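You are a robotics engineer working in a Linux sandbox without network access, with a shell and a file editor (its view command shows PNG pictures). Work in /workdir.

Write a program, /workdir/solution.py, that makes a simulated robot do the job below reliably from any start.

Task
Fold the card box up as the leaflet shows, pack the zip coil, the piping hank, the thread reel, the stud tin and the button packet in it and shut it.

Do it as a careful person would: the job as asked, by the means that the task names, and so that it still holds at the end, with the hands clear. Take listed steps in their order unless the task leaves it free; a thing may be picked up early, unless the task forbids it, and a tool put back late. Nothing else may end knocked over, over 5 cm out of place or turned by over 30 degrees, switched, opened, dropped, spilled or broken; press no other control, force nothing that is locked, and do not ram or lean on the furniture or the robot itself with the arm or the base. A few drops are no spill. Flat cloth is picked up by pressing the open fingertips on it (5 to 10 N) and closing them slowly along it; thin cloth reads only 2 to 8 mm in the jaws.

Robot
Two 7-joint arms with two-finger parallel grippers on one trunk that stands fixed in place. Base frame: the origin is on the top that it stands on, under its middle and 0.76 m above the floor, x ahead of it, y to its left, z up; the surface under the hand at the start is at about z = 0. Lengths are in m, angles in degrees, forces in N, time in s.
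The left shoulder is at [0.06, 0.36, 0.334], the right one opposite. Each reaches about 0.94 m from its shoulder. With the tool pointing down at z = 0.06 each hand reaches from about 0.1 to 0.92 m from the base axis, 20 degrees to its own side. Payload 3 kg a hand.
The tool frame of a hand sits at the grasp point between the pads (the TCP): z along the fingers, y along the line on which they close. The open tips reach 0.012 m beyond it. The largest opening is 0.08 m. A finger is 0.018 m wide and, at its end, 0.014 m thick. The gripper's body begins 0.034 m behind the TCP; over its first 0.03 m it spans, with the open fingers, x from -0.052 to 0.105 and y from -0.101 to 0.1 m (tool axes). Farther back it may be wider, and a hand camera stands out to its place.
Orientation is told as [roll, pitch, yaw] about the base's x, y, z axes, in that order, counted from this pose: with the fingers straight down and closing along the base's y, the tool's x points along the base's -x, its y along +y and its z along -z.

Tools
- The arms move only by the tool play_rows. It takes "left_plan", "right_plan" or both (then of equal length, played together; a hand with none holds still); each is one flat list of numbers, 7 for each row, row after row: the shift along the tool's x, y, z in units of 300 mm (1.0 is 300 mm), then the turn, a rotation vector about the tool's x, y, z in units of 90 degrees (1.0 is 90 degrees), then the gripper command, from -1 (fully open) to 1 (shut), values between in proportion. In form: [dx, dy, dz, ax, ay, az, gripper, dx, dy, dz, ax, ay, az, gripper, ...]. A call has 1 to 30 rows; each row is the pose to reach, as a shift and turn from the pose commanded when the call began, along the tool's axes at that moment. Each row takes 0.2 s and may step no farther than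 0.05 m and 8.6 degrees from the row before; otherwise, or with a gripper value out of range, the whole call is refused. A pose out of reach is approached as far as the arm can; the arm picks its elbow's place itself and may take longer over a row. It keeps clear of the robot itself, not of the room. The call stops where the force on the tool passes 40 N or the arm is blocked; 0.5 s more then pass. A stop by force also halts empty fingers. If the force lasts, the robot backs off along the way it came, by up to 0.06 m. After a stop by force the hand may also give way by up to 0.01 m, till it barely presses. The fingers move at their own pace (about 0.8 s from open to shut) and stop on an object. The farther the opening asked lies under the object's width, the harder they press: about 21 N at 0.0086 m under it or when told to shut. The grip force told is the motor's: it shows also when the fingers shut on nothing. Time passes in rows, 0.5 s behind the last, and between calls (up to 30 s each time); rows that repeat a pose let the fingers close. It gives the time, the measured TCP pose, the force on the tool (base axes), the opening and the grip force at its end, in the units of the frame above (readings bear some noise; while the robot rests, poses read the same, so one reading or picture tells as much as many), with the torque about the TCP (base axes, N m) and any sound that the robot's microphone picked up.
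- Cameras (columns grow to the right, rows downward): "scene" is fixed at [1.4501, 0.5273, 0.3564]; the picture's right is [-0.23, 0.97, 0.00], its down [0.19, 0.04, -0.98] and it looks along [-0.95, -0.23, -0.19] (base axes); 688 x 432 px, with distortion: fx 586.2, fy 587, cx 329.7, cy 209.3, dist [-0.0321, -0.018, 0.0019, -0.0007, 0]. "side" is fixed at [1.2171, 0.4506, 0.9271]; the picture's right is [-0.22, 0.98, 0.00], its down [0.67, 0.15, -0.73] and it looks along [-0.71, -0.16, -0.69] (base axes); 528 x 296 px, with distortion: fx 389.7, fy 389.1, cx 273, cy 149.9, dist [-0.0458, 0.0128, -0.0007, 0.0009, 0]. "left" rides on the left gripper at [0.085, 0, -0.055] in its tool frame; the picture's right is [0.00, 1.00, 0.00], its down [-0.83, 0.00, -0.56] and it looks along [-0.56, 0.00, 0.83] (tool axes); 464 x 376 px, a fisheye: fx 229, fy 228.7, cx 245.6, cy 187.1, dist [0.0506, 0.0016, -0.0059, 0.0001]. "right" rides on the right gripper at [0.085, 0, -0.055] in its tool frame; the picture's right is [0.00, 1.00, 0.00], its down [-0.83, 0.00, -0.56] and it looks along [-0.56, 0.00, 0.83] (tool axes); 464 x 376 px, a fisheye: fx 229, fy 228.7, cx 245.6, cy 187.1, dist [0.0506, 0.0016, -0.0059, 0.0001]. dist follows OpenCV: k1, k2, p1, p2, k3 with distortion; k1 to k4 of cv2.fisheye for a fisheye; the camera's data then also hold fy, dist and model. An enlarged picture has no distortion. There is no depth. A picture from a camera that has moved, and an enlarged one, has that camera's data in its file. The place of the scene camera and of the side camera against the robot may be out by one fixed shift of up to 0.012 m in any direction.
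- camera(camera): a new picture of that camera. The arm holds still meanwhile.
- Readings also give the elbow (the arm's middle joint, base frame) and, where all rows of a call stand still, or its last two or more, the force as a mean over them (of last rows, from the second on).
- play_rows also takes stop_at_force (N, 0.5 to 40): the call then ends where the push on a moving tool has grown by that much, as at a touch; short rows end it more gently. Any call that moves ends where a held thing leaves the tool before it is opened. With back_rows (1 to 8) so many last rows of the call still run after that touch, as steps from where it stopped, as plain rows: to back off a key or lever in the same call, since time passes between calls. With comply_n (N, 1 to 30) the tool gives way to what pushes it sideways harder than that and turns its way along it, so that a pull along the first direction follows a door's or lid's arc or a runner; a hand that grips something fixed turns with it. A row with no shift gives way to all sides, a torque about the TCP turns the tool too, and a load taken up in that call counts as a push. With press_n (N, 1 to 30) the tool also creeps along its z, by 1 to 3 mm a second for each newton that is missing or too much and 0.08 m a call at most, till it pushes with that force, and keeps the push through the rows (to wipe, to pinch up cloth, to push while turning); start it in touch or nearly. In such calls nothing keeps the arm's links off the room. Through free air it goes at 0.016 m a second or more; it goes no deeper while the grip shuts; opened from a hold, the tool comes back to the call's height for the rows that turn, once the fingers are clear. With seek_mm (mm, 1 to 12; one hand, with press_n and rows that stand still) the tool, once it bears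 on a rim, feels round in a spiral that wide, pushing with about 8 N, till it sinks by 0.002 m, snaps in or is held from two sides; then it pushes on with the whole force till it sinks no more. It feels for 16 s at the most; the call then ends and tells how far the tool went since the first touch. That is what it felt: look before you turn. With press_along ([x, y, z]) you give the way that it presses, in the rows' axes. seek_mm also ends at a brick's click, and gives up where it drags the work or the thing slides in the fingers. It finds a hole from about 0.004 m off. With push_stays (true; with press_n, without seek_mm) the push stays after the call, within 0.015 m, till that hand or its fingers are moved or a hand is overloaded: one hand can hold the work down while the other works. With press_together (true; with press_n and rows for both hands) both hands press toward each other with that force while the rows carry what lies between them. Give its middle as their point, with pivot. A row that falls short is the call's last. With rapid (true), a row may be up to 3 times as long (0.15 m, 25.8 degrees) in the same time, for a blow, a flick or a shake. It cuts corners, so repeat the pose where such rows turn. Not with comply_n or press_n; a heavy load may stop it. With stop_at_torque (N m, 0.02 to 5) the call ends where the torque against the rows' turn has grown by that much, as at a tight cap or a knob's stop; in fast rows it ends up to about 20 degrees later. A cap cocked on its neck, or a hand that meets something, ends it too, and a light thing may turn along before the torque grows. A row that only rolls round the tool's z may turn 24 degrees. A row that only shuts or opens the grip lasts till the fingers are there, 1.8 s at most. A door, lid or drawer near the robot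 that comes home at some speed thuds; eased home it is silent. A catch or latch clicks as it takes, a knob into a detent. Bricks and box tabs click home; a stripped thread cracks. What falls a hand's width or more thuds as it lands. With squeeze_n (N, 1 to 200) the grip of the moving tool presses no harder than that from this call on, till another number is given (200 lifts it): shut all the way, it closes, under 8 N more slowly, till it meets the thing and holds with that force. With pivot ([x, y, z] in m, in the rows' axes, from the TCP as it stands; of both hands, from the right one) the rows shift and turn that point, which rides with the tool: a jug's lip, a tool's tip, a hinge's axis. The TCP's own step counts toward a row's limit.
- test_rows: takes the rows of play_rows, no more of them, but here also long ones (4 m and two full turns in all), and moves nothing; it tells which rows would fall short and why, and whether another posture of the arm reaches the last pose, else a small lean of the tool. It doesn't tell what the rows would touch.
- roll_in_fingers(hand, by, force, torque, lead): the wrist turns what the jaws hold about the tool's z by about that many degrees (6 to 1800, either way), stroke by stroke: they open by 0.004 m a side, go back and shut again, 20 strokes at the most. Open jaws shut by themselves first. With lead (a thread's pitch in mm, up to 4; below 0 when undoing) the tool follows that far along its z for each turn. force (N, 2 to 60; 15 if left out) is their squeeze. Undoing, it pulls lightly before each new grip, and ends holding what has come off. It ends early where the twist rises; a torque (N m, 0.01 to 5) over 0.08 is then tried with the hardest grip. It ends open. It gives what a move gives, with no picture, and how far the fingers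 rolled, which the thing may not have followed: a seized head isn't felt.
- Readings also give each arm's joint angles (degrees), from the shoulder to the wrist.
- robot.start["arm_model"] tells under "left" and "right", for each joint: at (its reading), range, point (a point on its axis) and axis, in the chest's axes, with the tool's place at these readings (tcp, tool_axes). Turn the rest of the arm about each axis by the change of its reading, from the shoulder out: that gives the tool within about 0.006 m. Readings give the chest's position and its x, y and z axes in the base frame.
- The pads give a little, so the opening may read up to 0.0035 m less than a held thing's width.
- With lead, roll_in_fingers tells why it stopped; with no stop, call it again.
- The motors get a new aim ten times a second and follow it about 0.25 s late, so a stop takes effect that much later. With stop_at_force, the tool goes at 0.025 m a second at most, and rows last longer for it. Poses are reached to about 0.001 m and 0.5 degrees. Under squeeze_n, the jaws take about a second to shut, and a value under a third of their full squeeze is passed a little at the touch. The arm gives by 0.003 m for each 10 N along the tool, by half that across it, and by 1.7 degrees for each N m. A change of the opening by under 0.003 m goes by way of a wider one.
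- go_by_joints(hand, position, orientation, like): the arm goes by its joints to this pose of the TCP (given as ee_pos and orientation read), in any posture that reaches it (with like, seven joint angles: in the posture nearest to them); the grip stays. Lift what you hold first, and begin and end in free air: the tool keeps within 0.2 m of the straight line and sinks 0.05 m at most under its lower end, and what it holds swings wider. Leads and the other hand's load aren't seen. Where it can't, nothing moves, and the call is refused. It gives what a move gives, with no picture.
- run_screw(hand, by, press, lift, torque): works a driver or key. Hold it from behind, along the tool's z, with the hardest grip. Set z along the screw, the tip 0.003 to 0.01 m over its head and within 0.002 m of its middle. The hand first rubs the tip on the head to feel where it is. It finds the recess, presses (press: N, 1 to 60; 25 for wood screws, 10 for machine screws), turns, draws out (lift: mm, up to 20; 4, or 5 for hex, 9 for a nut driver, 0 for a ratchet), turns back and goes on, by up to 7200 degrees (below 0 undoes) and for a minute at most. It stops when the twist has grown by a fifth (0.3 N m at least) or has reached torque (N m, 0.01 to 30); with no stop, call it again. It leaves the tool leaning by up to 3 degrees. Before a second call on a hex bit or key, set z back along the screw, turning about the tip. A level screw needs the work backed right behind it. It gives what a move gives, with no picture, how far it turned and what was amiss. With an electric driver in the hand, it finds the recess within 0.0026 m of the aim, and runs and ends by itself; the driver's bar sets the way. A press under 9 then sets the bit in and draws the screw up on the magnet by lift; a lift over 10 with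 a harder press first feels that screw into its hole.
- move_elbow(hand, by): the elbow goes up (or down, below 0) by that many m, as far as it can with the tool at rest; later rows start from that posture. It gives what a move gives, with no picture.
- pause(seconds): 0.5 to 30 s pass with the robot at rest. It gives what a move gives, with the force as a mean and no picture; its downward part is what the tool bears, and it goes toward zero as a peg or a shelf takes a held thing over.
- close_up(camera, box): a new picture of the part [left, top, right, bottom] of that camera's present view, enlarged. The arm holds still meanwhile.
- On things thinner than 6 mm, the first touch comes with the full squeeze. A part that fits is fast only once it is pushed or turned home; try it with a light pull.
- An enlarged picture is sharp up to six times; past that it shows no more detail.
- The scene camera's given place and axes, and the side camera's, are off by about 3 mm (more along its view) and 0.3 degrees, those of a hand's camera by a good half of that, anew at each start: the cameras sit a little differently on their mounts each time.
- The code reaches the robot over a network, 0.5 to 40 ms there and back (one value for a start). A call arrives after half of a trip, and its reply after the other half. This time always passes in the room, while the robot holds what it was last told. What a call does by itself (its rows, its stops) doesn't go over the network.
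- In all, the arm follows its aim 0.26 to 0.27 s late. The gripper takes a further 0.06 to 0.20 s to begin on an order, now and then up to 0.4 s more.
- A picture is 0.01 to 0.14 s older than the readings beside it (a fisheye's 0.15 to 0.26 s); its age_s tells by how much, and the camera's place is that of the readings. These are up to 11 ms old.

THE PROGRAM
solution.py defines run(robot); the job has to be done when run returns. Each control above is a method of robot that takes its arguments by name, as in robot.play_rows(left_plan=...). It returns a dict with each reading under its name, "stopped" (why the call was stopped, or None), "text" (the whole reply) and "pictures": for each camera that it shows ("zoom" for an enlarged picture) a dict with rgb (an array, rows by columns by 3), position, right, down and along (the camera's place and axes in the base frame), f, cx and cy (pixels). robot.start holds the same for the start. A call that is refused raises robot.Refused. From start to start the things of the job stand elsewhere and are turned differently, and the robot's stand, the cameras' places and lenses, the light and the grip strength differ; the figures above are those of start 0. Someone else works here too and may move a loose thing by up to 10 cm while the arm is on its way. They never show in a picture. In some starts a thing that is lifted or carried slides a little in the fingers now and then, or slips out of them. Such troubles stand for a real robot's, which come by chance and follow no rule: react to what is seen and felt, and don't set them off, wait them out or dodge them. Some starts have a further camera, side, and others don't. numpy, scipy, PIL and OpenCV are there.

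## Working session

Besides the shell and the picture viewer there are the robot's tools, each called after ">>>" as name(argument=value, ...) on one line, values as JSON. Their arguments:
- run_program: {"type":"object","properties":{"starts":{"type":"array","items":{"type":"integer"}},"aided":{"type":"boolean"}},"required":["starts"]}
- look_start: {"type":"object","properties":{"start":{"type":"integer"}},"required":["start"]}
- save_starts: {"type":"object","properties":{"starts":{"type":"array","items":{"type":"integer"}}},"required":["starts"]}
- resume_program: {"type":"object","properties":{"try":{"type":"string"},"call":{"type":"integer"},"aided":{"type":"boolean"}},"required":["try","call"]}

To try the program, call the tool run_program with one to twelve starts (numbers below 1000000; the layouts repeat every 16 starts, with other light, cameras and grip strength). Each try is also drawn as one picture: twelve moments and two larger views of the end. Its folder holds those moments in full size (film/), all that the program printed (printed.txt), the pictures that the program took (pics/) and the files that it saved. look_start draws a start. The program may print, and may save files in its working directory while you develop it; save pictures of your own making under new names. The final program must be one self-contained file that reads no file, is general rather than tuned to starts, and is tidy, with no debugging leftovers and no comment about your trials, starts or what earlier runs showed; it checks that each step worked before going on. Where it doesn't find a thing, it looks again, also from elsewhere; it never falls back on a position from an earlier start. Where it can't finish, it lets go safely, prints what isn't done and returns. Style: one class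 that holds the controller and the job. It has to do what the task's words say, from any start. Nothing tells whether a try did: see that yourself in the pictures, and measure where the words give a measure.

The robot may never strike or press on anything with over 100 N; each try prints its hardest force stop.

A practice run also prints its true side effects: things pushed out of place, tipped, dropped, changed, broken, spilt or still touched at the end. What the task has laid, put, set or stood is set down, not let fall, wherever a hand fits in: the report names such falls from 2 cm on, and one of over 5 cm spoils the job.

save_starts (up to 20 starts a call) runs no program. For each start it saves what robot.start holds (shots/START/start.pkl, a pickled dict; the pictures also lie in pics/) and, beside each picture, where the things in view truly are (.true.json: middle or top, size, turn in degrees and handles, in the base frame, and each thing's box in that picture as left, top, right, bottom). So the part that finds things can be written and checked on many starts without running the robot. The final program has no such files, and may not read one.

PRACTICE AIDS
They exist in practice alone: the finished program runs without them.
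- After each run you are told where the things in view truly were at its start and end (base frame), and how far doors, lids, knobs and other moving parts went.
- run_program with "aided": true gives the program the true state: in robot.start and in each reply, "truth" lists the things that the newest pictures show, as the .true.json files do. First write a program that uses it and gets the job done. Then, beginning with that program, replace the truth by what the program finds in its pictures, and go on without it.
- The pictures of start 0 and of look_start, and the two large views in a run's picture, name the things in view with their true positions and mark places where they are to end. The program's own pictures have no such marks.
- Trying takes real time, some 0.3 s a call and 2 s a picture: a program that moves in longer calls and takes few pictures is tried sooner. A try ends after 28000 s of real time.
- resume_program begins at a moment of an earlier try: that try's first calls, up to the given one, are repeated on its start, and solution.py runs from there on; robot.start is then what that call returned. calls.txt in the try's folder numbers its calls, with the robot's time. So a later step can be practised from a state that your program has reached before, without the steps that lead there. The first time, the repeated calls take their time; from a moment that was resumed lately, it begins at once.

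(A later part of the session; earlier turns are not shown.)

```bash
cd /workdir && cat src/1_arm.py src/2_card.py
```

```text
"""Folds a card mailer box as its leaflet shows, packs five sewing notions in it and shuts it.

The box has its own frame: origin under the middle of its floor, X from the lid towards the front wall, Y towards the
right side, Z up. Its place on the table is (x, y, yaw). Every fold is described in that frame as a list of options
for the hand that works and for the hand that holds the card down. The controller looks for a place at which both arms
can carry out one pair of options, slides the box there, folds, and checks the result in its pictures.
"""
import itertools

import cv2
import numpy as np
from scipy import ndimage, sparse
from scipy.sparse.csgraph import dijkstra
from scipy.spatial.transform import Rotation

X, Y, Z = np.eye(3)
HANDS = ("left", "right")
OTHER = {"left": "right", "right": "left"}
DOWN = np.diag([-1.0, 1.0, -1.0])


# ---------------------------------------------------------------------------------------------------------- geometry

def turn(axis, degrees):
    x, y, z = axis
    k = np.array([[0, -z, y], [z, 0, -x], [-y, x, 0]]) / (x * x + y * y + z * z) ** 0.5
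    a = np.radians(degrees)
    return np.eye(3) + np.sin(a) * k + (1 - np.cos(a)) * k @ k


def cross(a, b):
    return a[..., [1, 2, 0]] * b[..., [2, 0, 1]] - a[..., [2, 0, 1]] * b[..., [1, 2, 0]]


def dot(a, b):
    return np.einsum("...i,...i", a, b)


def norm(a):
    return np.sqrt(dot(a, a))


def unit(a):
    return a / norm(a)[..., None]


def block_distance(points, block):
    """Signed distance of points from a block (rotation, shift, low corner, high corner)."""
    rotation, shift, low, high = block
    x, y, z = np.abs(rotation.T @ (points - shift).reshape(-1, 3).T - (low + high)[:, None] / 2) - (high - low)[:, None] / 2
    outside = np.sqrt(np.maximum(x, 0) ** 2 + np.maximum(y, 0) ** 2 + np.maximum(z, 0) ** 2)
    return (outside + np.minimum(np.maximum(np.maximum(x, y), z), 0)).reshape(points.shape[:-1])


def sphere_gap(a, a_radii, b, b_radii):
    """Least distance between two sets of spheres, less what the robot itself keeps between its parts."""
    square = (a * a).sum(-1)[..., :, None] + (b * b).sum(-1)[..., None, :] - 2 * a @ np.swapaxes(b, -1, -2)
    return (np.sqrt(np.maximum(square, 0)) - a_radii[:, None] - b_radii).min((-1, -2)) - 0.022


def place_frame(place):
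    return turn(Z, place[2]), np.array([place[0], place[1], 0.0])


def place_span(a, b):
    """How far apart two places are, a turn counted by the way that the walls make."""
    d = np.abs(np.asarray(a) - b)
    return np.hypot(d[..., 0], d[..., 1]) + 0.002 * d[..., 2]


def place_line(a, b, step):
    return a + (b - a) * np.linspace(0, 1, int(place_span(a, b) / step) + 2)[:, None]


# -------------------------------------------------------------------------------------------------------------- arms

LINK_A = (0, 0, 0, 0.0825, -0.0825, 0, 0.088)
LINK_D = (0.333, 0, 0.316, 0, 0.384, 0, 0)
LINK_TWIST = np.radians([0, -90, 90, 90, -90, 90, 90])
TOOL = np.array([[-1, 0, 0, 0], [0, -1, 0, 0], [0, 0, 1, 0.207], [0, 0, 0, 1]])
FOOT = {"left": np.array([0.06, 0.36, 0.001]), "right": np.array([0.06, -0.36, 0.001])}
SIGNS = {"left": np.array([-1, 1, -1, -1, -1, -1, -1]), "right": np.array([1, 1, 1, -1, 1, -1, 1])}
OFFSETS = np.array([0, 0, 0, 0, 0, 180, 0])
LIMITS = {hand: np.radians([[-164, -99, -164, -174, -164, 1, low], [164, 99, 164, -6, 164, 213, low + 328]])
          for hand, low in (("left", -119), ("right", -209))}
PARKED = {"left": np.radians([(35, -25, 0, -135, 0, 110, 30), (75, -20, 0, -125, 0, 105, 60), (0, -15, 0, -105, 0, 90, 0)]),
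          "right": np.radians([(30, -25, 0, -115, 0, 90, 0), (45, -20, 0, -95, 0, 75, 0), (0, -30, 0, -115, 0, 85, 0)])}

# Spheres that cover the right arm (link, x, y, z, radius); link 7 is the hand. The left arm is its mirror image.
SPHERES = np.array(
    [(0, 0, -.08, 0, .055), (0, 0, -.03, 0, .06), (0, 0, 0, -.12, .06), (0, 0, 0, -.17, .06),
     (1, 0, 0, .03, .055), (1, 0, 0, .08, .055), (1, 0, -.06, .03, .055), (1, 0, -.12, 0, .055), (1, 0, -.17, 0, .055),
     (2, 0, 0, -.06, .05), (2, 0, 0, -.1, .06), (2, .08, .06, 0, .052), (2, .08, .02, 0, .052),
     (3, 0, 0, .02, .052), (3, 0, 0, .06, .052), (3, -.08, .095, 0, .055), (3, -.08, .06, 0, .052),
     (4, 0, .03, 0, .05), (4, 0, .082, 0, .05), (4, 0, 0, -.22, .052), (4, 0, .052, -.18, .04), (4, 0, .08, -.14, .032),
     (4, 0, .087, -.1, .032), (4, 0, .093, -.055, .034),
     (5, 0, 0, .009, .05), (5, .088, .035, 0, .045), (5, .088, 0, 0, .045), (5, .088, -.03, 0, .045),
     (7, 0, 0, -.127, .045), (7, .085, 0, -.06, .024), (7, .055, 0, -.085, .022), (7, -.034, 0, -.055, .021)]
    + [(7, 0, y, z, .028) for y in (-.078, -.04, 0, .04, .078) for z in (-.055, -.08)])
LINK = SPHERES[:, 0].astype(int)
RADII = SPHERES[:, 4].astype(np.float32)
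SHOULDER, ARM, WRIST, PALM = LINK <= 1, LINK >= 2, LINK >= 4, LINK == 7
MIRROR = np.where(((LINK % 2 == 0) | PALM)[:, None], [1, -1, 1], [1, 1, -1])
SPHERE_MAP = {hand: np.einsum("nk,nj->kjn", np.eye(8)[LINK], np.c_[SPHERES[:, 1:4] * mirror, np.ones(len(LINK))])
              .reshape(32, -1).astype(np.float32) for hand, mirror in (("left", MIRROR), ("right", 1))}


def joint_frames(hand, joints):
    """The frames of the seven links and of the tool, for any stack of postures."""
    joints = np.asarray(joints)
    links = np.zeros(joints.shape + (4, 4))
    c, s, ca, sa = np.cos(joints), np.sin(joints), np.cos(LINK_TWIST), np.sin(LINK_TWIST)
    links[..., 0, 0], links[..., 0, 1], links[..., 0, 3], links[..., 3, 3] = c, -s, LINK_A, 1
    links[..., 1, 0], links[..., 1, 1], links[..., 1, 2], links[..., 1, 3] = s * ca, c * ca, -sa, -sa * LINK_D
    links[..., 2, 0], links[..., 2, 1], links[..., 2, 2], links[..., 2, 3] = s * sa, c * sa, ca, ca * LINK_D
    links[..., 0, :3, 3] += FOOT[hand]
    frames = list(itertools.accumulate(np.moveaxis(links, -3, 0), np.matmul))
    return np.stack(frames + [frames[-1] @ TOOL], -3)


def arm_spheres(hand, joints):
    rows = np.swapaxes(joint_frames(hand, joints)[..., :3, :], -2, -3).astype(np.float32)
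    return np.swapaxes((rows.reshape(-1, 32) @ SPHERE_MAP[hand]).reshape(*rows.shape[:-2], -1), -1, -2)


def tip_spheres(points, rotations, width):
    """Spheres of 0.014 m radius round the fingers."""
    local = np.array([(0, side * (width / 2 + out), z) for side in (1, -1) for out, z in ((0.006, 0.0), (0.013, -0.02))])
    return points[..., None, :] + local @ np.swapaxes(rotations, -1, -2)


def solve_arm(hand, points, rotations, step):
    """Postures that reach the poses, for angles of the last joint `step` degrees apart, with the index of their pose."""
    low, high = LIMITS[hand]
    grid = np.arange(low[6] + 0.1, high[6], np.radians(step))
    index, q7 = np.repeat(np.arange(len(points)), len(grid)), np.tile(grid, len(points))
    x7, y7, z7 = -rotations[index, :, 0], -rotations[index, :, 1], rotations[index, :, 2]
    c7, s7 = np.cos(q7)[:, None], np.sin(q7)[:, None]
    x6, y6, z6 = c7 * x7 - s7 * y7, -z7, s7 * x7 + c7 * y7
    to_shoulder = FOOT[hand] + 0.333 * Z - (points[index] - 0.207 * z7 - 0.088 * x6)
    reach, upper, lower = norm(to_shoulder), np.hypot(0.316, 0.0825), np.hypot(0.384, 0.0825)
    found = []
    with np.errstate(invalid="ignore"):
        q4 = (np.arccos((upper ** 2 + lower ** 2 - reach ** 2) / (2 * upper * lower))
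              + np.arctan2(0.316, 0.0825) + np.arctan2(0.384, 0.0825) - 2 * np.pi)
        lean = np.arctan2(0.0825, 0.384) + np.arccos((reach ** 2 + lower ** 2 - upper ** 2) / (2 * reach * lower))
        along, across = dot(to_shoulder, x6), dot(to_shoulder, y6)
        spread = np.arccos(-reach * np.cos(lean) / np.hypot(along, across))
        c4, s4 = np.cos(q4)[:, None], np.sin(q4)[:, None]
        for wrist in (1, -1):
            q6 = (np.arctan2(along, across) + wrist * spread + 0.5) % (2 * np.pi) - 0.5
            c6, s6 = np.cos(q6)[:, None], np.sin(q6)[:, None]
            z5, x5 = s6 * x6 + c6 * y6, c6 * x6 - s6 * y6
            x4 = unit(to_shoulder - dot(to_shoulder, z5)[:, None] * z5)
            q5 = np.arctan2(-dot(x5, cross(x4, z5)), dot(x5, x4))
            x3, z3 = c4 * x4 - s4 * z5, s4 * x4 + c4 * z5
            for shoulder in (1, -1):
                q1 = np.arctan2(shoulder * z3[:, 1], shoulder * z3[:, 0])
                z2 = np.stack([-np.sin(q1), np.cos(q1), 0 * q1], 1)
                q3 = np.arctan2(dot(x3, z2), dot(x3, cross(z2, z3)))
                found.append(np.stack([q1, shoulder * np.arccos(z3[:, 2]), q3, q4, q5, q6, q7], 1))
    joints = np.vstack(found)
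    good = ((joints > low) & (joints < high)).all(1) & (np.abs(joints[:, [0, 2, 4]]) < [2.0, 1.35, 2.2]).all(1)
    return joints[good], np.tile(index, 4)[good]


def follow(hand, joints, points, rotations):
    """Where rows take the postures on their way to the poses, and by how much they miss."""
    for _ in range(4):
        frames = joint_frames(hand, joints)
        axes, tool = frames[:, :7, :3, 2], frames[:, 7]
        jacobian = np.concatenate([cross(axes, tool[:, None, :3, 3] - frames[:, :7, :3, 3]), axes], 2)
        error = np.c_[points - tool[:, :3, 3], cross(np.swapaxes(tool[:, :3, :3], 1, 2), np.swapaxes(rotations, 1, 2)).sum(1) / 2]
        square = np.swapaxes(jacobian, 1, 2) @ jacobian + 1e-4 * np.eye(6)
        joints = joints + (jacobian @ np.linalg.solve(square, error[..., None]))[..., 0]
    return joints, np.abs(error).max(1)


# -------------------------------------------------------------------------------------------------------------- hand

TIP = 0.0123
PAD = 0.0145
BODY = np.array(
    [(side * x, y, z) for y in np.linspace(-0.1, 0.1, 21) for side in (1, -1)
     for x, z in ((.006, -.0345), (.019, -.0345), (.023, -.046), (.026, -.06), (.027, -.08), (.028, -.105))]
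    + [(0, y, z) for y in (-0.101, 0.101) for z in (-.046, -.06, -.08, -.1)]
    + [(x, y, z) for y in (-0.016, 0, 0.016) for x, z in ((-.052, -.045), (-.04, -.045), (-.052, -.06), (-.052, -.081), (.075, -.063),
                                                          (.096, -.049), (.11, -.069), (.06, -.077), (.04, -.087))])


def finger_points(width, step=0.0115):
    """Points on the two fingers at an opening, in the tool's frame."""
    points = []
    for z in np.arange(TIP, -0.0346, -step):
        outer = PAD + np.clip((-0.0055 - z) * 0.55, 0, 0.0105)
        inner, half = (0.0, 0.009) if z > -0.0056 else (outer - 0.011, 0.01)
        points += [(x, y, z) for x in (-half, half) for y in np.linspace(inner, outer, 4)] + [(0, outer, z)]
    points = np.array(points) + Y * width / 2
    return np.vstack([points, points * [1, -1, 1]])


SHUT_FINGERS = finger_points(0, 0.0015)


def lowest_point(points):
    """The middle of the lowest of the points."""
    bottom = points[:, 2].min()
    return np.r_[points[points[:, 2] < bottom + 0.001, :2].mean(0), bottom]


def pointing_down(closing):
    return np.stack([cross(closing, -Z), closing, -Z], 1)


def leanings(yaws, pitches):
    return [(turn(Z, yaw) @ DOWN @ turn(Y, pitch), abs(pitch)) for yaw in yaws for pitch in pitches]


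def above(point, height=0.115):
    return np.r_[point[:2], max(height, point[2] + 0.03)]


# -------------------------------------------------------------------------------------------------------------- card

def rectangle(x0, x1, y0, y1):
    return [(x0, y0), (x1, y0), (x1, y1), (x0, y1)]


def blank():
    """The panels of the flat blank, in mm: parent, a point of the crease, the way out from it, outline."""
    panels = {"floor": (None, (0, 0), (1, 0), rectangle(-86.5, 86.5, -101.5, 101.5)),
              "front wall": ("floor", (86.5, 0), (1, 0), rectangle(86.5, 139.5, -103, 103)),
              "wall top": ("front wall", (139.5, 0), (1, 0), rectangle(139.5, 146.5, -99, 99)),
              "inner wall": ("wall top", (146.5, 0), (1, 0), rectangle(146.5, 197.5, -98, 98)),
              "back wall": ("floor", (-86.5, 0), (-1, 0), rectangle(-139.5, -86.5, -103, 103)),
              "lid": ("back wall", (-139.5, 0), (-1, 0), rectangle(-304, -139.5, -96, 96)),
              "tuck": ("lid", (-304, 0), (-1, 0), [(-304, -93), (-304, 93), (-353, 82), (-353, -82)])}
    for side, s in (("left", -1), ("right", 1)):
        panels[f"{side} side"] = ("floor", (0, 101.5 * s), (0, s), rectangle(-83.5, 83.5, 101.5 * s, 154.5 * s))
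        panels[f"{side} wing"] = ("lid", (-238, 96 * s), (0, s),
                                  [(-146, 96 * s), (-299, 96 * s), (-281, 143.5 * s), (-195, 143.5 * s)])
        for end, e in (("front", 1), ("back", -1)):
            outline = [(83.5, 104.5), (143, 104.5), (143, 143), (124, 153), (83.5, 153)]
            panels[f"{side} {end} ear"] = (f"{side} side", (83.5 * e, 128.7 * s), (e, 0), [(x * e, y * s) for x, y in outline])
    return {name: (parent, np.r_[point, 1.5] / 1000, np.r_[way, 0.0], np.array(outline) / 1000)
            for name, (parent, point, way, outline) in panels.items()}


PANELS = blank()
CARD = 0.003
WALL = 0.053
BOUNDS = {name: (np.r_[outline.min(0), 0], np.r_[outline.max(0), CARD]) for name, (*_, outline) in PANELS.items()}
# A wall that is raised by the edge of a panel farther out: the second crease and that panel.
CHAINS = {"front wall": ("wall top", "inner wall"), "back wall": ("lid", "lid")}
SLOT_X, SLOT_SPAN = 0.0808, 0.074


def panel_frames(angles):
    """Rotation and shift of every panel in the box's frame."""
    frames = {}
    for name, (parent, point, way, _) in PANELS.items():
        if parent is None:
            frames[name] = np.eye(3), np.zeros(3)
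        else:
            fold, (rotation, shift) = turn((way[1], -way[0], 0), angles.get(name, 0)), frames[parent]
            frames[name] = rotation @ fold, shift + rotation @ (point - fold @ point)
    return frames


def raised_blocks(angles):
    return {name: (rotation, shift, *BOUNDS[name]) for name, (rotation, shift) in panel_frames(angles).items()
            if rotation[2, 2] < 0.995}


def crease(name, angles):
    """A point of a panel's crease, the crease's axis, and the way out and the normal that the panel has unfolded."""
    parent, point, way, _ = PANELS[name]
    rotation, shift = panel_frames(angles)[parent]
    return shift + rotation @ point, rotation @ cross(way, Z), rotation @ way, rotation @ Z


def reach_of(name):
    """How far the edge by which a panel is raised lies from its crease."""
    _, point, way, _ = PANELS[name]
    return ((PANELS[CHAINS.get(name, (name,))[-1]][3] - point[:2]) @ way[:2]).max()


def card_rim(angles):
    """Points along the edges of all panels."""
    points = []
    for name, (rotation, shift) in panel_frames(angles).items():
        outline = np.c_[PANELS[name][3], np.full(len(PANELS[name][3]), CARD / 2)]
        for a, b in zip(outline, np.roll(outline, -1, 0)):
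            points.append(shift + np.linspace(a, b, int(norm(b - a) / 0.035) + 1, endpoint=False) @ rotation.T)
    return np.vstack(points)


def hand_room(points, rotation, width, blocks, touched=()):
    """Clearance of the hand from the table and from raised panels; the fingers may meet those in `touched`."""
    cloud = np.vstack([BODY, finger_points(width)]) @ rotation.T
    body = np.arange(len(cloud)) < len(BODY)
    room = points[..., 2] + cloud[body, 2].min() - 0.004
    for name, (frame, shift, low, high) in blocks.items():
        top = shift[2] + np.maximum(frame[2] * low, frame[2] * high).sum()
        near = (cloud[:, 2] + points[..., 2].min() < top + 0.012) & (body | (name not in touched))
        if near.any():
            room = np.minimum(room, block_distance(points[..., None, :] + cloud[near], (frame, shift, low, high)).min(-1))
    return room


def first_touch(cloud, way, name, angles):
    """How far the points go along a way till they meet a panel (NaN if they pass it)."""
    (rotation, shift), (low, high) = panel_frames(angles)[name], BOUNDS[name]
    local, way = (cloud - shift) @ rotation, way @ rotation
    way = np.where(np.abs(way) < 1e-9, 1e-9, way)
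    a, b = (low - local) / way, (high - local) / way
    enter, leave = np.minimum(a, b).max(1), np.maximum(a, b).min(1)
    return enter[enter <= leave].min() if (enter <= leave).any() else np.nan


# ------------------------------------------------------------------------------------------------ how folds are made

def option(poses, merit, **details):
    """One way for a hand to do a step: it comes down on the first of the poses and passes through the others."""
    return dict(poses=[(above(poses[0][0]), poses[0][1])] + poses, merit=merit, **details)


def bundle(options, width=0.0):
    return dict(options=options, width=width, merit=np.array([o["merit"] for o in options]),
                points=np.array([[p for p, _ in o["poses"]] for o in options]),
                rotations=np.array([[r for _, r in o["poses"]] for o in options]))


def hold_options(spots, states, yaws=range(0, 360, 45)):
    """Shut fingers pressing the card on the table at one of the spots (x, y, merit), clear of the card in all states."""
    blocks = [raised_blocks(state) for state in states]
    options = []
    for rotation, lean in leanings(yaws, (-35, -20, 0, 20, 35)):
        points = np.array([(x, y, CARD) for x, y, _ in spots]) - lowest_point(SHUT_FINGERS @ rotation.T)
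        rooms = np.min([hand_room(points, rotation, 0, b) for b in blocks], 0)
        options += [option([(point, rotation)], spot[2] + min(room, 0.01) - 0.0002 * lean)
                    for point, room, spot in zip(points, rooms, spots) if room > 0.004]
    return bundle(options)


def flap_state(angles, name, angle):
    if name in CHAINS:
        return {**angles, CHAINS[name][1]: 0, name: min(angle, 90), CHAINS[name][0]: max(angle - 90, 0)}
    return {**angles, name: angle}


def edge_height(name, angle):
    a = np.radians(angle)
    return CARD / 2 + reach_of(name) * np.sin(a) - CARD / 2 * np.cos(a)


def flap_pose(angles, name, style, angle):
    """The pose of the shut hand when it has pushed a flap up by its edge, and then over, to that angle."""
    point, axis, out, _ = crease(name, angles)
    rotation, along = turn(axis, -style["lean"] * np.interp(angle, [45, 110], [0, 1])) @ style["upright"], style["along"]
    cloud = SHUT_FINGERS @ rotation.T
    lead = lowest_point(cloud)
    lead += out * ((cloud[cloud[:, 2] < lead[2] + 0.001] - lead) @ out).min()
    foot, length, a = (point + axis * along) * [1, 1, 0], reach_of(name), np.radians(angle)
    state, panel = flap_state(angles, name, angle), CHAINS.get(name, (name,))[-1]
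    if name in CHAINS and angle > 90:
        radial, normal = Z * np.sin(a) + out * np.cos(a), out * np.sin(a) - Z * np.cos(a)
        return foot + Z * (WALL + CARD / 2) + radial * (length - WALL - 0.014) + normal * 0.002 - lead, rotation
    bite = min(edge_height(name, angles[name]) - 0.0005, 0.012 if name in CHAINS else 0.009)
    height = min(edge_height(name, min(angle, 90)) - bite, length - 0.0125)
    pressed = CARD / 2 + (length - 0.011) * np.sin(a)
    if angle > 90:
        height = min(height, pressed)
    if angle <= 120:
        start = foot + out * (length + 0.05) + Z * height - lead
        return start - out * first_touch(start + cloud - Z * 0.0005, -out, panel, state), rotation
    start = foot + out * (length - 0.011) * np.cos(a) * min(1, height / pressed) + Z * 0.1 - lead
    return start - Z * first_touch(start + cloud, -Z, panel, state), rotation


def flap_job(angles, name, goal, alongs, spots):
    """Raising a flat flap: one pair of bundles for each point of its edge, the holder in line with it."""
    point, axis, out, _ = crease(name, angles)
    keys = [angles[name], 45, 90] + ([(90 + goal) / 2] if name in CHAINS else []) + [goal]
    states = [flap_state(angles, name, key) for key in keys]
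    blocks = [raised_blocks(state) for state in states]
    touched = [other for other in PANELS if name in (other, PANELS[other][0])] + list(CHAINS.get(name, ())) + ["tuck"]
    rotations = [(turn(out, lean) @ pointing_down(flip * axis), -0.0002 * abs(lean))
                 for flip in (1, -1) for lean in (-15, -8, 0, 8, 15)]
    if name not in CHAINS:
        rotations += [(turn(out, lean) @ pointing_down(flip * out), -0.0002 * abs(lean) - 0.008)
                      for flip in (1, -1) for lean in (-40, -30, -15, 0, 15, 30, 40)]
    pairs = []
    for along in alongs:
        options = []
        for (upright, merit), lean in itertools.product(rotations, (0, 15, 32) if name in CHAINS else (0,)):
            style = dict(upright=upright, along=along, lean=lean)
            poses = [flap_pose(angles, name, style, key) for key in keys]
            poses[0] = poses[0][0] + out * 0.006, poses[0][1]
            if np.isfinite([p for p, _ in poses]).all():
                room = min(hand_room(*pose, 0, b, touched) for pose, b in zip(poses, blocks))
                if room > (-0.006 if name == "back wall" else 0.002):
                    options.append(option(poses, merit + min(room, 0.01), style=style))
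        held = [(*(point + axis * (along + aside) - out * back)[:2], merit) for back, aside, merit in spots]
        pairs.append((bundle(options), hold_options(held, states)))
    return dict(pairs=pairs, states=states + [flap_state(angles, name, angle) for angle in (20, 70)])


def ear_state(angles, name, angle):
    """The push that folds an ear also rights the side that carries it."""
    side = PANELS[name][0]
    return {**angles, name: angle, side: angles[side] + max(90 - angles[side], 0) * np.interp(angle, [0, 15, 60, 120], [0, 1, 1, 0])}


def ear_point(angles, name, rotation, height, angle):
    state = ear_state(angles, name, angle)
    point, _, out, normal = crease(name, state)
    a = np.radians(angle)
    push = unit((normal * np.cos(a) - out * np.sin(a)) * [1, 1, 0])
    cloud = SHUT_FINGERS @ rotation.T
    start = (point + 0.04 * (out * np.cos(a) + normal * np.sin(a)) - push * 0.05) * [1, 1, 0] + Z * height - lowest_point(cloud)
    return start + push * first_touch(start + cloud, push, name, state)


def ear_job(angles, name, goal):
    keys = [angles[name], max(45, angles[name] + 10), 100, goal]
    states = [ear_state(angles, name, key) for key in keys]
    blocks = [raised_blocks(state) for state in states]
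    point, _, out, normal = crease(name, angles)
    behind = unit((out * np.sin(np.radians(keys[0])) - normal * np.cos(np.radians(keys[0]))) * [1, 1, 0])
    options = []
    for rotation, lean in leanings(range(0, 360, 45), (-30, -15, 0, 15, 30)):
        height = 0.024 + 0.0002 * lean
        points = [ear_point(angles, name, rotation, height, key) for key in keys]
        points[0] = points[0] + behind * 0.014
        if np.isfinite(points).all():
            room = min(hand_room(p, rotation, 0, b, (name,)) for p, b in zip(points, blocks))
            if room > 0.002:
                options.append(option([(p, rotation) for p in points], min(room, 0.01) - 0.0003 * lean, height=height))
    flat = [x for x, panel in ((-0.17, "lid"), (-0.115, "back wall"), (-0.05, "floor"), (0, "floor"), (0.05, "floor"),
                               (0.115, "front wall"), (0.17, "inner wall")) if panel not in blocks[0]]
    spots = [(x, y, -0.03 * norm(point[:2] - (x, y))) for x in flat for y in (-0.07, 0, 0.07)
             if 0.12 < norm(point[:2] - (x, y)) < 0.27]
    return dict(pairs=[(bundle(options), hold_options(spots, states[::3], range(0, 360, 60)))], states=states)


def roll_path(along):
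    """Points and openings with which the jaws take the inner wall over the ears and down, the outer jaw behind."""
    arc = [(0.0865 + r * np.cos(a), 0.0015 + r * np.sin(a), 0.05)
           for r, a in zip([0.085] + [0.07] * 6, np.radians([20, 30, 45, 60, 75, 90, 105]))]
    down = [(0.05, 0.062, 0.05), (0.036, 0.054, 0.045), (0.034, 0.042, 0.042), (0.036, 0.028, 0.039), (0.04, 0.016, 0.035)]
    return [(np.array([x + PAD + width / 2, along, z + TIP]), width) for x, z, width in arc + down]


def roll_job(angles):
    options = [option([(roll_path(along)[i][0], pointing_down(flip * X)) for i in (0, 5, 8, -1)], -abs(along) * 0.1, along=along)
               for flip in (1, -1) for along in (-0.02, 0, 0.02)]
    state = flap_state(angles, "front wall", 180)
    spots = [(x, y, 0.05 * x - 0.1 * abs(y)) for x in (-0.17, -0.115, -0.065) for y in (-0.06, 0, 0.06)]
    return dict(pairs=[(bundle(options, 0.05), hold_options(spots, [state]))], states=[state])


def grip_options(angles):
    """Grips by which the box can be slid: across the two slots while it is flat, then on a wall."""
    grips = []
    if max(angles["left side"], angles["right side"]) < 55:
        for rotation, lean in leanings((0, 180), (-42, -33, 33, 42)):
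            point = np.array([SLOT_X, 0, CARD]) - lowest_point(finger_points(0.079, 0.003) @ rotation.T)
            grips.append(dict(pose=(point, rotation), merit=0, panel="floor", width=0.079))
    walls = [name for name in ("left side", "right side") if angles[name] >= 55] + ["front wall"] * (angles["inner wall"] > 80)
    for name in walls:
        point, axis, out, normal = crease(name, angles)
        a = np.radians(angles[name])
        middle = point + 0.032 * (out * np.cos(a) + normal * np.sin(a)) + Z * 0.01 - out * 0.0035 * (name == "front wall")
        for along, flip, lean in itertools.product((-0.04, 0, 0.04), (1, -1), (-30, -15, 0, 15, 30)):
            grips.append(dict(pose=(middle + axis * along, turn(out, lean) @ pointing_down(flip * out)),
                              merit=-0.0002 * abs(lean), panel=name, width=0.04))
    blocks = raised_blocks(angles)
    return [g for g in grips if hand_room(*g["pose"], g["width"], blocks, (g["panel"], "wall top", "inner wall")) > 0.002]
```

```bash
cd /workdir && cat src/4_motion.py
```

```text
# -------------------------------------------------------------------------------------------------------- controller

LATTICE = np.stack(np.meshgrid(np.arange(0.12, 0.47, 0.015), np.arange(0.07, 0.51, 0.015), np.arange(-186, 181, 6),
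                               indexing="ij"), -1)


class BoxPacker:
    """The controller and the job. A step that can't be done raises RuntimeError."""

    def __init__(self, robot):
        self.robot = robot
        self.readings = dict(robot.start)
        self.aim = {hand: self.pose(hand) for hand in HANDS}
        self.opening = {hand: min(self.readings[f"{hand}_grip_width"], 0.08) for hand in HANDS}
        self.random = np.random.default_rng(0)
        self.place = None
        self.angles = dict.fromkeys(PANELS, 0.0)
        self.leaflet = self.leaflet_foot = self.tray = self.table_edge = None

    # ------------------------------------------------------------------------------------------ readings and moves

    def call(self, control, **arguments):
        reply = getattr(self.robot, control)(**arguments)
        self.readings.update(reply)
        return reply

    def pose(self, hand):
        rotation = Rotation.from_euler("xyz", self.readings[f"{hand}_orientation"], degrees=True).as_matrix() @ DOWN
        return np.array(self.readings[f"{hand}_ee_pos"]), rotation

    def joints(self, hand):
        return np.radians(SIGNS[hand] * self.readings[f"{hand}_joint angles"] + OFFSETS)

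    def force(self, hand):
        return np.array(self.readings[f"{hand}_force"])

    def on_table(self, point, rotation=np.eye(3)):
        """A pose given in the box's frame, in the base frame."""
        frame, origin = place_frame(self.place)
        return origin + frame @ point, frame @ rotation

    def play(self, hand, rows, **options):
        """Plays rows (point, rotation, opening) and tells whether the hand got to the end of them."""
        for first in range(0, len(rows), 30):
            part, (origin, axes) = rows[first:first + 30], self.aim[hand]
            plan = [np.r_[axes.T @ (p - origin) / 0.3, Rotation.from_matrix(axes.T @ r).as_rotvec() / (np.pi / 2), 1 - w / 0.04]
                    for p, r, w in part]
            reply = self.call("play_rows", **{f"{hand}_plan": np.concatenate(plan).tolist()}, **options)
            self.aim[hand], self.opening[hand] = part[-1][:2], part[-1][2]
            if reply["stopped"] or "out of reach" in reply["text"]:
                self.aim[hand] = self.pose(hand)
                return False
        return True

    def move(self, hand, *stops, step=0.04, **options):
        """Goes straight from stop to stop; each is a point or a dict of `point`, `rotation`, `opening`, `step`."""
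        (point, rotation), opening, rows = self.aim[hand], self.opening[hand], []
        for stop in stops:
            stop = stop if isinstance(stop, dict) else dict(point=stop)
            goal, facing, opening = stop.get("point", point), stop.get("rotation", rotation), stop.get("opening", opening)
            spin = Rotation.from_matrix(rotation.T @ facing).as_rotvec()
            count = max(1, int(np.ceil(max(norm(goal - point) / stop.get("step", step), np.degrees(norm(spin)) / 8))))
            rows += [(point + (goal - point) * k, rotation @ Rotation.from_rotvec(spin * k).as_matrix(), opening)
                     for k in np.arange(1, count + 1) / count]
            point, rotation = goal, facing
        return self.play(hand, rows, **options)

    def grip(self, hand, opening, rows=4, **options):
        return self.play(hand, [(*self.aim[hand], opening)] * rows, **options)

    def push(self, hand, way, newtons, step):
        """Creeps along a way until the hand pushes with that force; tells whether it does."""
        for _ in range(6):
            missing = newtons + self.force(hand) @ way
            if missing < 1.5 + 0.04 * newtons:
                return True
            self.move(hand, self.aim[hand][0] + way * np.clip(missing / 3000, 0.001, 0.0035), step=step)
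        return False

    def rise(self, hand):
        point = self.pose(hand)[0]
        self.move(hand, dict(point=point + Z * 0.003, step=0.004), above(point))

    # -------------------------------------------------------------------------------------------------- clearances

    def room_for_spheres(self, centres, radii):
        """Clearance of spheres on a forearm or hand from the leaflet, the tray, the robot's pole and its feet."""
        x, y, z = np.moveaxis(centres, -1, 0)
        room = np.minimum(block_distance(centres, self.leaflet) - 0.01, block_distance(centres, self.tray))
        room = np.minimum(room, np.hypot(x + 0.11 * z, y) - np.where(z < 0.16, 0.075, 0.04))
        to_foot = np.sqrt((x - FOOT["left"][0]) ** 2 + (np.abs(y) - FOOT["left"][1]) ** 2 + np.maximum(z - 0.12, 0) ** 2)
        return (np.minimum(np.minimum(room, to_foot - 0.107), x + 0.3) - radii).min(-1)

    def room_for_arm(self, hand, spheres, blocks):
        """Clearance of an arm from the room, both shoulders and the tall parts of the box."""
        links = ARM & ~PALM
        room = np.minimum(self.room_for_spheres(spheres[..., ARM, :], RADII[ARM]), (spheres[..., links, 2] - RADII[links]).min(-1) - 0.07)
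        room = np.minimum(room, sphere_gap(spheres[..., WRIST, :], RADII[WRIST], spheres[..., SHOULDER, :], RADII[SHOULDER]) + 0.006)
        shoulder = FOOT[OTHER[hand]] + np.outer((0.17, 0.25, 0.333), Z)
        room = np.minimum(room, sphere_gap(spheres[..., ARM, :], RADII[ARM], shoulder, np.full(3, 0.06)))
        for block in blocks:
            room = np.minimum(room, (block_distance(spheres[..., links, :], block) - RADII[links]).min(-1))
        return room

    @staticmethod
    def card_blocks(place, states, least_height=0.0):
        frame, origin = place_frame(place)
        return [(frame @ r, origin + frame @ s, low, high) for state in states for r, s, low, high in raised_blocks(state).values()
                if s[2] + np.maximum(r[2] * low, r[2] * high).sum() > least_height]

    def room_for_box(self, places, rim):
        """Clearance of the card's rim at the places. What lies flat passes under the robot's foot and pole."""
        yaw = np.radians(places[..., 2:])
        c, s = np.cos(yaw), np.sin(yaw)
        x, y = places[..., :1] + c * rim[:, 0] - s * rim[:, 1], places[..., 1:2] + s * rim[:, 0] + c * rim[:, 1]
        ground = np.stack([x, y, 0 * x], -1)
        room = np.minimum(block_distance(ground, self.leaflet_foot), block_distance(ground + np.outer(rim[:, 2], Z), self.tray))
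        up = rim[:, 2] > 0.008
        behind, aside = FOOT["left"][0] - x[..., up], y[..., up] - FOOT["left"][1]
        to_foot = np.hypot(behind - np.clip(behind, 0, 0.1), aside) - 0.078 - 0.3 * np.clip(behind, 0, 0.06)
        room[..., up] = np.minimum(room[..., up], np.minimum(to_foot, np.hypot(x[..., up], y[..., up]) - 0.055))
        borne = self.table_edge - 0.02 - np.maximum(places[..., 1] + 0.01, places[..., 1] - 0.08 * s[..., 0])
        return np.minimum(np.minimum(room, x + 0.23).min(-1), borne)

    # ---------------------------------------------------------------------------------------------------- postures

    def postures(self, hand, options, place, blocks, step=9.0, most=60, avoid=None):
        """Postures that carry a hand through options of a bundle: arrays of clearance, merit, option and joint path."""
        if not options["options"]:
            return None
        frame, origin = place_frame(place)
        points, rotations = origin + options["points"] @ frame.T, frame @ options["rotations"]
        palm = points[..., None, :] + SPHERES[PALM, 1:4] @ np.swapaxes(rotations, -1, -2)
        room = np.minimum(self.room_for_spheres(palm, RADII[PALM]),
                          self.room_for_spheres(tip_spheres(points, rotations, options["width"]), 0.012)).min(1)
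        if avoid is not None:
            pressed = points[:, -1, 1] < self.table_edge - 0.015
            apart = sphere_gap(palm[:, -1, None, None], RADII[PALM], avoid[..., WRIST, :], RADII[WRIST]).min(2).max(1)
            room = np.where(pressed, np.minimum(room, apart), -1)
        wrist = norm(points - 0.207 * rotations[..., 2] - FOOT[hand] - 0.333 * Z).min(1)
        rank = np.minimum(room, 0.018) + options["merit"] + 0.3 * np.minimum(wrist - 0.3, 0)
        chosen = [i for i in np.argsort(-rank) if room[i] > -0.003 and wrist[i] > 0.19][:most]
        if not chosen:
            return None
        joints, index = solve_arm(hand, points[chosen, 0], rotations[chosen, 0], step)
        index, (low, high) = np.array(chosen)[index], LIMITS[hand]
        clear, path = np.minimum(room[index], 0.018), np.zeros((len(index), 0, 7))
        for k in range(points.shape[1]):
            if not len(index):
                return None
            if k:
                joints, miss = follow(hand, joints, points[index, k], rotations[index, k])
                clear = np.where(miss > 0.003, -1, clear)
            slack = np.minimum(joints - low, high - joints)
            slack[:, 3] = np.minimum(2 * slack[:, 3], -0.6 - joints[:, 3])
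            clear = np.minimum(clear, np.minimum(0.15 * (slack.min(1) - 0.06), self.room_for_arm(hand, arm_spheres(hand, joints), blocks)))
            path, good = np.concatenate([path, joints[:, None]], 1), clear > -0.003
            joints, index, clear, path = joints[good], index[good], clear[good], path[good]
        if not len(index):
            return None
        start = path[:, 0]
        merit = (options["merit"][index] - 0.004 * start[:, 2] ** 2 - 0.002 * np.abs(start[:, 4]) - 0.008 * (np.abs(start[:, 1]) < 0.1)
                 - 0.001 * np.abs(start - self.joints(hand)).sum(1) + self.random.normal(0, 0.0005, len(index)))
        return clear, merit, index, path

    def plan_hand(self, hand, work, hold, place, states):
        """The best postures for `hand` to do the work while the other one holds, or keeps away if `hold` is None."""
        other, blocks = OTHER[hand], self.card_blocks(place, states, 0.075)
        found = self.postures(hand, work, place, blocks)
        if found is None:
            return None
        clear, merit, index, path = found
        best = []
        for i in np.argsort(-clear - merit):
            if len(best) < 10 and all(np.abs(path[i, 0] - path[j, 0]).max() > 0.45 for j in best):
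                best.append(i)
        spheres = arm_spheres(hand, path[best])
        if hold is None:
            idle = np.vstack([self.joints(other), PARKED[other]])
            room = np.minimum(self.room_in_passing(other, idle, self.card_blocks(place, states)) + 0.01, 0.018)
            partner = room, np.r_[0.006, 0, 0, 0], None, idle[:, None]
        else:
            partner = self.postures(other, hold, place, blocks, 14.0, 36, spheres)
            if partner is None:
                return None
        partner_spheres, plan = arm_spheres(other, partner[3][:, -1])[:, ARM], None
        for i, poses in zip(best, spheres):
            both, alive = np.minimum(partner[0], clear[i]), np.arange(len(partner[0]))
            for pose in poses[::-1]:
                alive = alive[both[alive] + merit[i] + partner[1][alive] > (plan["score"] if plan else -0.1)]
                if len(alive):
                    both[alive] = np.minimum(both[alive], sphere_gap(partner_spheres[alive], RADII[ARM], pose, RADII))
            score = both[alive] + merit[i] + partner[1][alive] + 5 * np.minimum(both[alive], 0)
            if len(alive) and (plan is None or score.max() > plan["score"]):
                j = alive[score.argmax()]
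                plan = dict(score=score.max(), clear=both[j], hand=hand, work=work["options"][index[i]],
                            hold=hold and hold["options"][partner[2][j]], postures={hand: path[i, 0], other: partner[3][j, 0]})
        return plan

    def plan_job(self, job, place):
        plans = [self.plan_hand(hand, work, hold, place, job["states"])
                 for work, hold in job["pairs"] for hand in job.get("hands", HANDS)]
        return max((p for p in plans if p and p["clear"] > 0), key=lambda p: p["score"], default=None)

    def plan_alone(self, options, width=0.0, hands=HANDS):
        """The best way for one hand to follow one of the options, which are given in the base frame."""
        frame, origin = place_frame(self.place)
        local = [dict(o, poses=[(frame.T @ (p - origin), frame.T @ r) for p, r in o["poses"]]) for o in options]
        return self.plan_job(dict(pairs=[(bundle(local, width), None)], states=[self.angles], hands=hands), self.place)

    # ------------------------------------------------------------------------------------------------------ travel

    def room_in_passing(self, hand, joints, blocks, other=None):
        spheres, tool = arm_spheres(hand, joints), joint_frames(hand, joints)[:, 7]
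        room = self.room_for_arm(hand, spheres, ())
        if other is not None:
            room = np.minimum(room, sphere_gap(spheres, RADII, arm_spheres(OTHER[hand], other), RADII))
        tips = tip_spheres(tool[:, :3, 3], tool[:, :3, :3], self.opening[hand])
        centres, radii = np.concatenate([spheres[:, WRIST], tips], 1), np.r_[RADII[WRIST], np.full(4, 0.016)]
        room = np.minimum(room, np.minimum(self.room_for_spheres(tips, 0.016), (centres[..., 2] - radii).min(-1) - 0.045))
        for block in blocks:
            room = np.minimum(room, (block_distance(centres, block) - radii).min(-1) - 0.01)
        return room

    def route(self, hand, start, goal, other, tries, direct=True):
        """Postures by way of which an arm gets to a goal, found by growing a tree from either end."""
        blocks, (low, high) = self.card_blocks(self.place, [self.angles]), LIMITS[hand]
        ends = self.room_in_passing(hand, np.array([start, goal]), blocks, other)

        def free(a, b):
            line = np.linspace(a, b, int(np.abs(b - a).max() / 0.06) + 2)
            need = np.minimum(ends[0] + 0.03 * np.abs(line - start).max(1), ends[1] + 0.03 * np.abs(line - goal).max(1))
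            return (self.room_in_passing(hand, line, blocks, other) > np.minimum(need - 0.002, 0.012)).all()

        if ends[1] < -0.01:
            return None
        if direct and free(start, goal):
            return [goal]
        trees = [[[start]], [[goal]]]
        for attempt in range(tries):
            grown, met = trees[attempt % 2], trees[1 - attempt % 2]
            wish = start + (goal - start) * self.random.uniform(-0.1, 1.1) + self.random.normal(0, 0.25 + 0.002 * attempt, 7)
            wish = np.clip(wish, low + 0.1, high - 0.1)
            branch = min(grown, key=lambda b: norm(b[-1] - wish))
            node = branch[-1] + (wish - branch[-1]) * min(1, 0.6 / np.abs(wish - branch[-1]).max())
            if abs(node[1]) < 0.12 or not free(branch[-1], node):
                continue
            grown.append(branch + [node])
            nearest = min(met, key=lambda b: norm(b[-1] - node))
            if free(node, nearest[-1]):
                path = (grown[-1] + nearest[::-1])[::-1 if attempt % 2 else 1]
                kept = [0] if direct else [0, 1]
                while kept[-1] < len(path) - 1:
                    at = kept[-1]
                    kept.append(next(k for k in range(len(path) - 1, at, -1) if k == at + 1 or free(path[at], path[k])))
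                return [path[k] for k in kept[1:]]
        return None

    @staticmethod
    def legs(hand, start, goal):
        """Splits a move by joints so that the tool keeps near a straight line in each leg."""
        for count in itertools.count(1):
            track = joint_frames(hand, np.linspace(start, goal, 8 * count + 1))[:, 7, :3, 3]
            parts = [track[8 * i:8 * i + 9] for i in range(count)]
            if all(norm(p - np.linspace(p[0], p[-1], 9)).max() < 0.12 and p[:, 2].min() > p[[0, -1], 2].min() - 0.03 for p in parts):
                break
        choices = [[start + (goal - start) * (i + d) / count for d in (0, -0.15, 0.15, -0.3, 0.3)] for i in range(1, count)]
        return [next((q for q in c if abs(q[1]) > 0.1), c[0]) for c in choices] + [goal]

    def travel(self, hand, route):
        """Follows a route by joints; where the arm refuses or strays, it finds a new one from there."""
        goal = route[-1]
        for _ in range(6):
            starts, direct = [self.joints(hand)] + route, True
            for posture in [q for a, b in zip(starts, route) if np.abs(b - a).max() > 0.01 for q in self.legs(hand, a, b)]:
                tool = joint_frames(hand, posture)[7]
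                try:
                    reply = self.call("go_by_joints", hand=hand, position=tool[:3, 3].tolist(),
                                      orientation=Rotation.from_matrix(tool[:3, :3] @ DOWN).as_euler("xyz", degrees=True).tolist(),
                                      like=(SIGNS[hand] * (np.degrees(posture) - OFFSETS)).tolist())
                except self.robot.Refused:
                    direct = False
                    break
                self.aim[hand] = self.pose(hand) if reply["stopped"] else (tool[:3, 3], tool[:3, :3])
                if reply["stopped"] or (posture is not goal and np.abs(self.joints(hand) - posture).max() > 0.2):
                    break
            else:
                return True
            route = self.route(hand, self.joints(hand), goal, self.joints(OTHER[hand]), 300, direct)
            if route is None:
                break
        return False

    def take_postures(self, goals):
        """Brings both arms to their postures, one after the other, parking one or both on the way if need be."""
        orders = [[(a, goals[a]), (OTHER[a], goals[OTHER[a]])] for a in HANDS]
        orders += [[(a, q), (OTHER[a], goals[OTHER[a]]), (a, goals[a])] for a in HANDS for q in PARKED[a]]
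        orders += [[(a, PARKED[a][0]), (OTHER[a], PARKED[OTHER[a]][0])] + order for a in HANDS for order in orders[:2]]
        for tries, order in itertools.product((0, 40, 250), orders):
            at, routes = {hand: self.joints(hand) for hand in HANDS}, []
            for hand, goal in order:
                routes.append(self.route(hand, at[hand], goal, at[OTHER[hand]], tries))
                at[hand] = goal
                if routes[-1] is None:
                    break
            else:
                return all(self.travel(hand, route) for (hand, _), route in zip(order, routes))
        return False

    # --------------------------------------------------------------------------------------------- placing the box

    def box_ways(self):
        """The cost of sliding the box to each place of the lattice, and a function that gives the way there."""
        rim, nodes = card_rim(self.angles), LATTICE.reshape(-1, 3)
        room = np.concatenate([self.room_for_box(part, rim) for part in np.array_split(nodes, 20)])
        least = min(self.room_for_box(self.place, rim) - 0.004, 0.002)
        toll = np.where(room > least, 1 + 300 * np.maximum(0.012 - room, 0), np.inf)
        grid, links = np.arange(len(nodes)).reshape(LATTICE.shape[:3]), []
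        for step in [s for s in itertools.product((-1, 0, 1), repeat=3) if s > (0, 0, 0)]:
            a, b = (grid[tuple(slice(max(k * d, 0), n + min(k * d, 0)) for d, n in zip(step, grid.shape))].ravel() for k in (1, -1))
            cost = place_span(nodes[a], nodes[b]) * (toll[a] + toll[b]) / 2
            links.append(np.c_[a, b, cost][np.isfinite(cost)])
        near = np.flatnonzero((place_span(nodes, self.place) < 0.03) & np.isfinite(toll))
        links.append(np.c_[np.full(len(near), len(nodes)), near, (place_span(nodes[near], self.place) + 1e-6) * toll[near]])
        a, b, cost = np.vstack(links).T
        graph = sparse.csr_matrix((cost, (a.astype(int), b.astype(int))), shape=(len(nodes) + 1,) * 2)
        costs, previous = dijkstra(graph, directed=False, indices=len(nodes), return_predecessors=True)

        def way_to(node):
            way = []
            while node != len(nodes):
                way, node = [nodes[node]] + way, previous[node]
            way, kept = np.array([self.place] + way), [0]
            rooms = np.minimum(self.room_for_box(way, rim), 0.011) - 0.001
            while kept[-1] < len(way) - 1:
                at = kept[-1]
                kept.append(next(k for k in range(len(way) - 1, at, -1) if k == at + 1 or (
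                    self.room_for_box(place_line(way[at], way[k], 0.012), rim) > np.interp(
                        np.linspace(at, k, len(place_line(way[at], way[k], 0.012))), np.arange(len(way)), rooms)).all()))
            return np.vstack([way[:1]] + [place_line(way[a], way[b], 0.03)[1:] for a, b in zip(kept, kept[1:])])

        return costs[:-1], way_to

    def ease(self, job, places):
        """A quick guess at how well the arms can do a job at the places."""
        work, hold = job["pairs"][len(job["pairs"]) // 2]
        spots = [b["points"][:, 1:, :2].mean(0) for b in (work, hold or work)]
        yaw = np.radians(places[:, 2:])
        spots = [np.stack([places[:, :1] + np.cos(yaw) * s[:, 0] - np.sin(yaw) * s[:, 1],
                           places[:, 1:2] + np.sin(yaw) * s[:, 0] + np.cos(yaw) * s[:, 1], 0 * yaw * s[:, 0]], -1) for s in spots]
        to_foot = [norm(s - FOOT["left"]).min(1) for s in spots]
        free = sum(np.minimum(block_distance(s, self.leaflet_foot).min(1), 0.1) for s in spots)
        leftwards = (spots[0].mean(1) - spots[1].mean(1)) @ (0.5, 0.85, 0)
        return 0.5 * free + np.max([np.minimum(to_foot[a], 0.32) + np.minimum(to_foot[1 - a], 0.22) + 0.25 * s * leftwards
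                                    for a, s in ((0, 1), (1, -1))], 0)

    def find_place(self, job, rim, ahead):
        """The way to a place where the job, and if possible the jobs ahead, can be done with room to spare."""
        costs, way_to = self.box_ways()
        nodes = np.flatnonzero(np.isfinite(costs))
        room = np.concatenate([self.room_for_box(part, rim) for part in np.array_split(LATTICE.reshape(-1, 3)[nodes], 20)])
        nodes, room = nodes[room > 0.007], room[room > 0.007]
        places = LATTICE.reshape(-1, 3)[nodes]
        promise = self.ease(job, places) + sum(0.5 * self.ease(j, places) for j in ahead) + np.minimum(room, 0.025) - 0.12 * costs[nodes]
        best, best_worth = None, 0.0
        for attempt in range(min(90, len(places))):
            i = promise.argmax()
            span = place_span(places, places[i])
            promise -= np.where(span < 0.03, 1, 0.02 * np.exp(-span / 0.08))
            plan = self.plan_job(job, places[i])
            worth = plan and min(plan["clear"], room[i], 0.012) * (1 + sum(self.plan_job(j, places[i]) is not None for j in ahead))
            if plan and worth > best_worth:
                best, best_worth = nodes[i], worth
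            if best_worth >= np.interp(attempt, [0, 12, 30, 60], [0.011 * (1 + len(ahead)), 0.011, 0.008, 0.004]):
                break
        return None if best is None else way_to(best)

    def slide_box(self, way):
        """Slides the box along a way, in as many grips as that takes."""
        for _ in range(6):
            grips = grip_options(self.angles)
            for count in sorted({len(way), 2 * len(way) // 3 + 1, len(way) // 3 + 1, 3, 2} & set(range(2, len(way) + 1)))[::-1]:
                frames = [place_frame(place) for place in way[:count]]
                plan = self.plan_alone([option([(o + f @ g["pose"][0], f @ g["pose"][1]) for f, o in frames], g["merit"], grip=g)
                                        for g in grips], 0.04)
                if plan:
                    break
            else:
                return
            if not self.take_postures(plan["postures"]):
                continue
            if not self.confirm_place():
                return
            self.drag(plan["hand"], plan["work"]["grip"], way[1:count])
            self.locate_box()
            way = np.vstack([self.place, way[count:]])
            if len(way) == 1:
                return

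    def drag(self, hand, grip, places):
        point, rotation = self.on_table(*grip["pose"])
        self.move(hand, dict(point=above(point), rotation=rotation, opening=grip["width"]), squeeze_n=200)
        if grip["panel"] == "floor":
            self.move(hand, point + Z * 0.012, dict(point=point + Z * 0.001, step=0.004), dict(point=point - Z * 0.002, step=0.001))
            self.push(hand, -Z, 6, 0.001)
            self.grip(hand, SLOT_SPAN - 0.008, 6, squeeze_n=12)
            held = abs(self.readings[f"{hand}_grip_width"] - SLOT_SPAN) < 0.003
        else:
            self.move(hand, point, step=0.02)
            self.grip(hand, 0, 5, squeeze_n=15)
            held = self.readings[f"{hand}_grip_width"] > 0.001
        if held:
            sunk = self.aim[hand][0] - point
            self.move(hand, *[dict(point=o + f @ grip["pose"][0] + sunk, rotation=f @ grip["pose"][1])
                              for f, o in map(place_frame, places)], step=0.014)
            self.place = places[-1].copy()
        self.grip(hand, grip["width"], 3, squeeze_n=200)
        self.rise(hand)

    def stage(self, make_job, ahead=()):
        """Brings the box and both arms to where a job can be done, and gives the plan for it."""
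        for attempt in range(8):
            job = make_job()
            rim = np.unique(np.vstack([card_rim(state) for state in job["states"] + [self.angles]]).round(4), axis=0)
            plan = self.plan_job(job, self.place) if self.room_for_box(self.place, rim) > 0.001 else None
            if plan is None or plan["clear"] < (0.005 if attempt == 0 else 0.001):
                way = self.find_place(job, rim, [make() for make in ahead] if attempt == 0 else [])
                if way is not None:
                    self.slide_box(way)
                    continue
            if plan and self.take_postures(plan["postures"]) and self.confirm_place():
                return plan
        raise RuntimeError("no place was found at which both hands reach the box")
```

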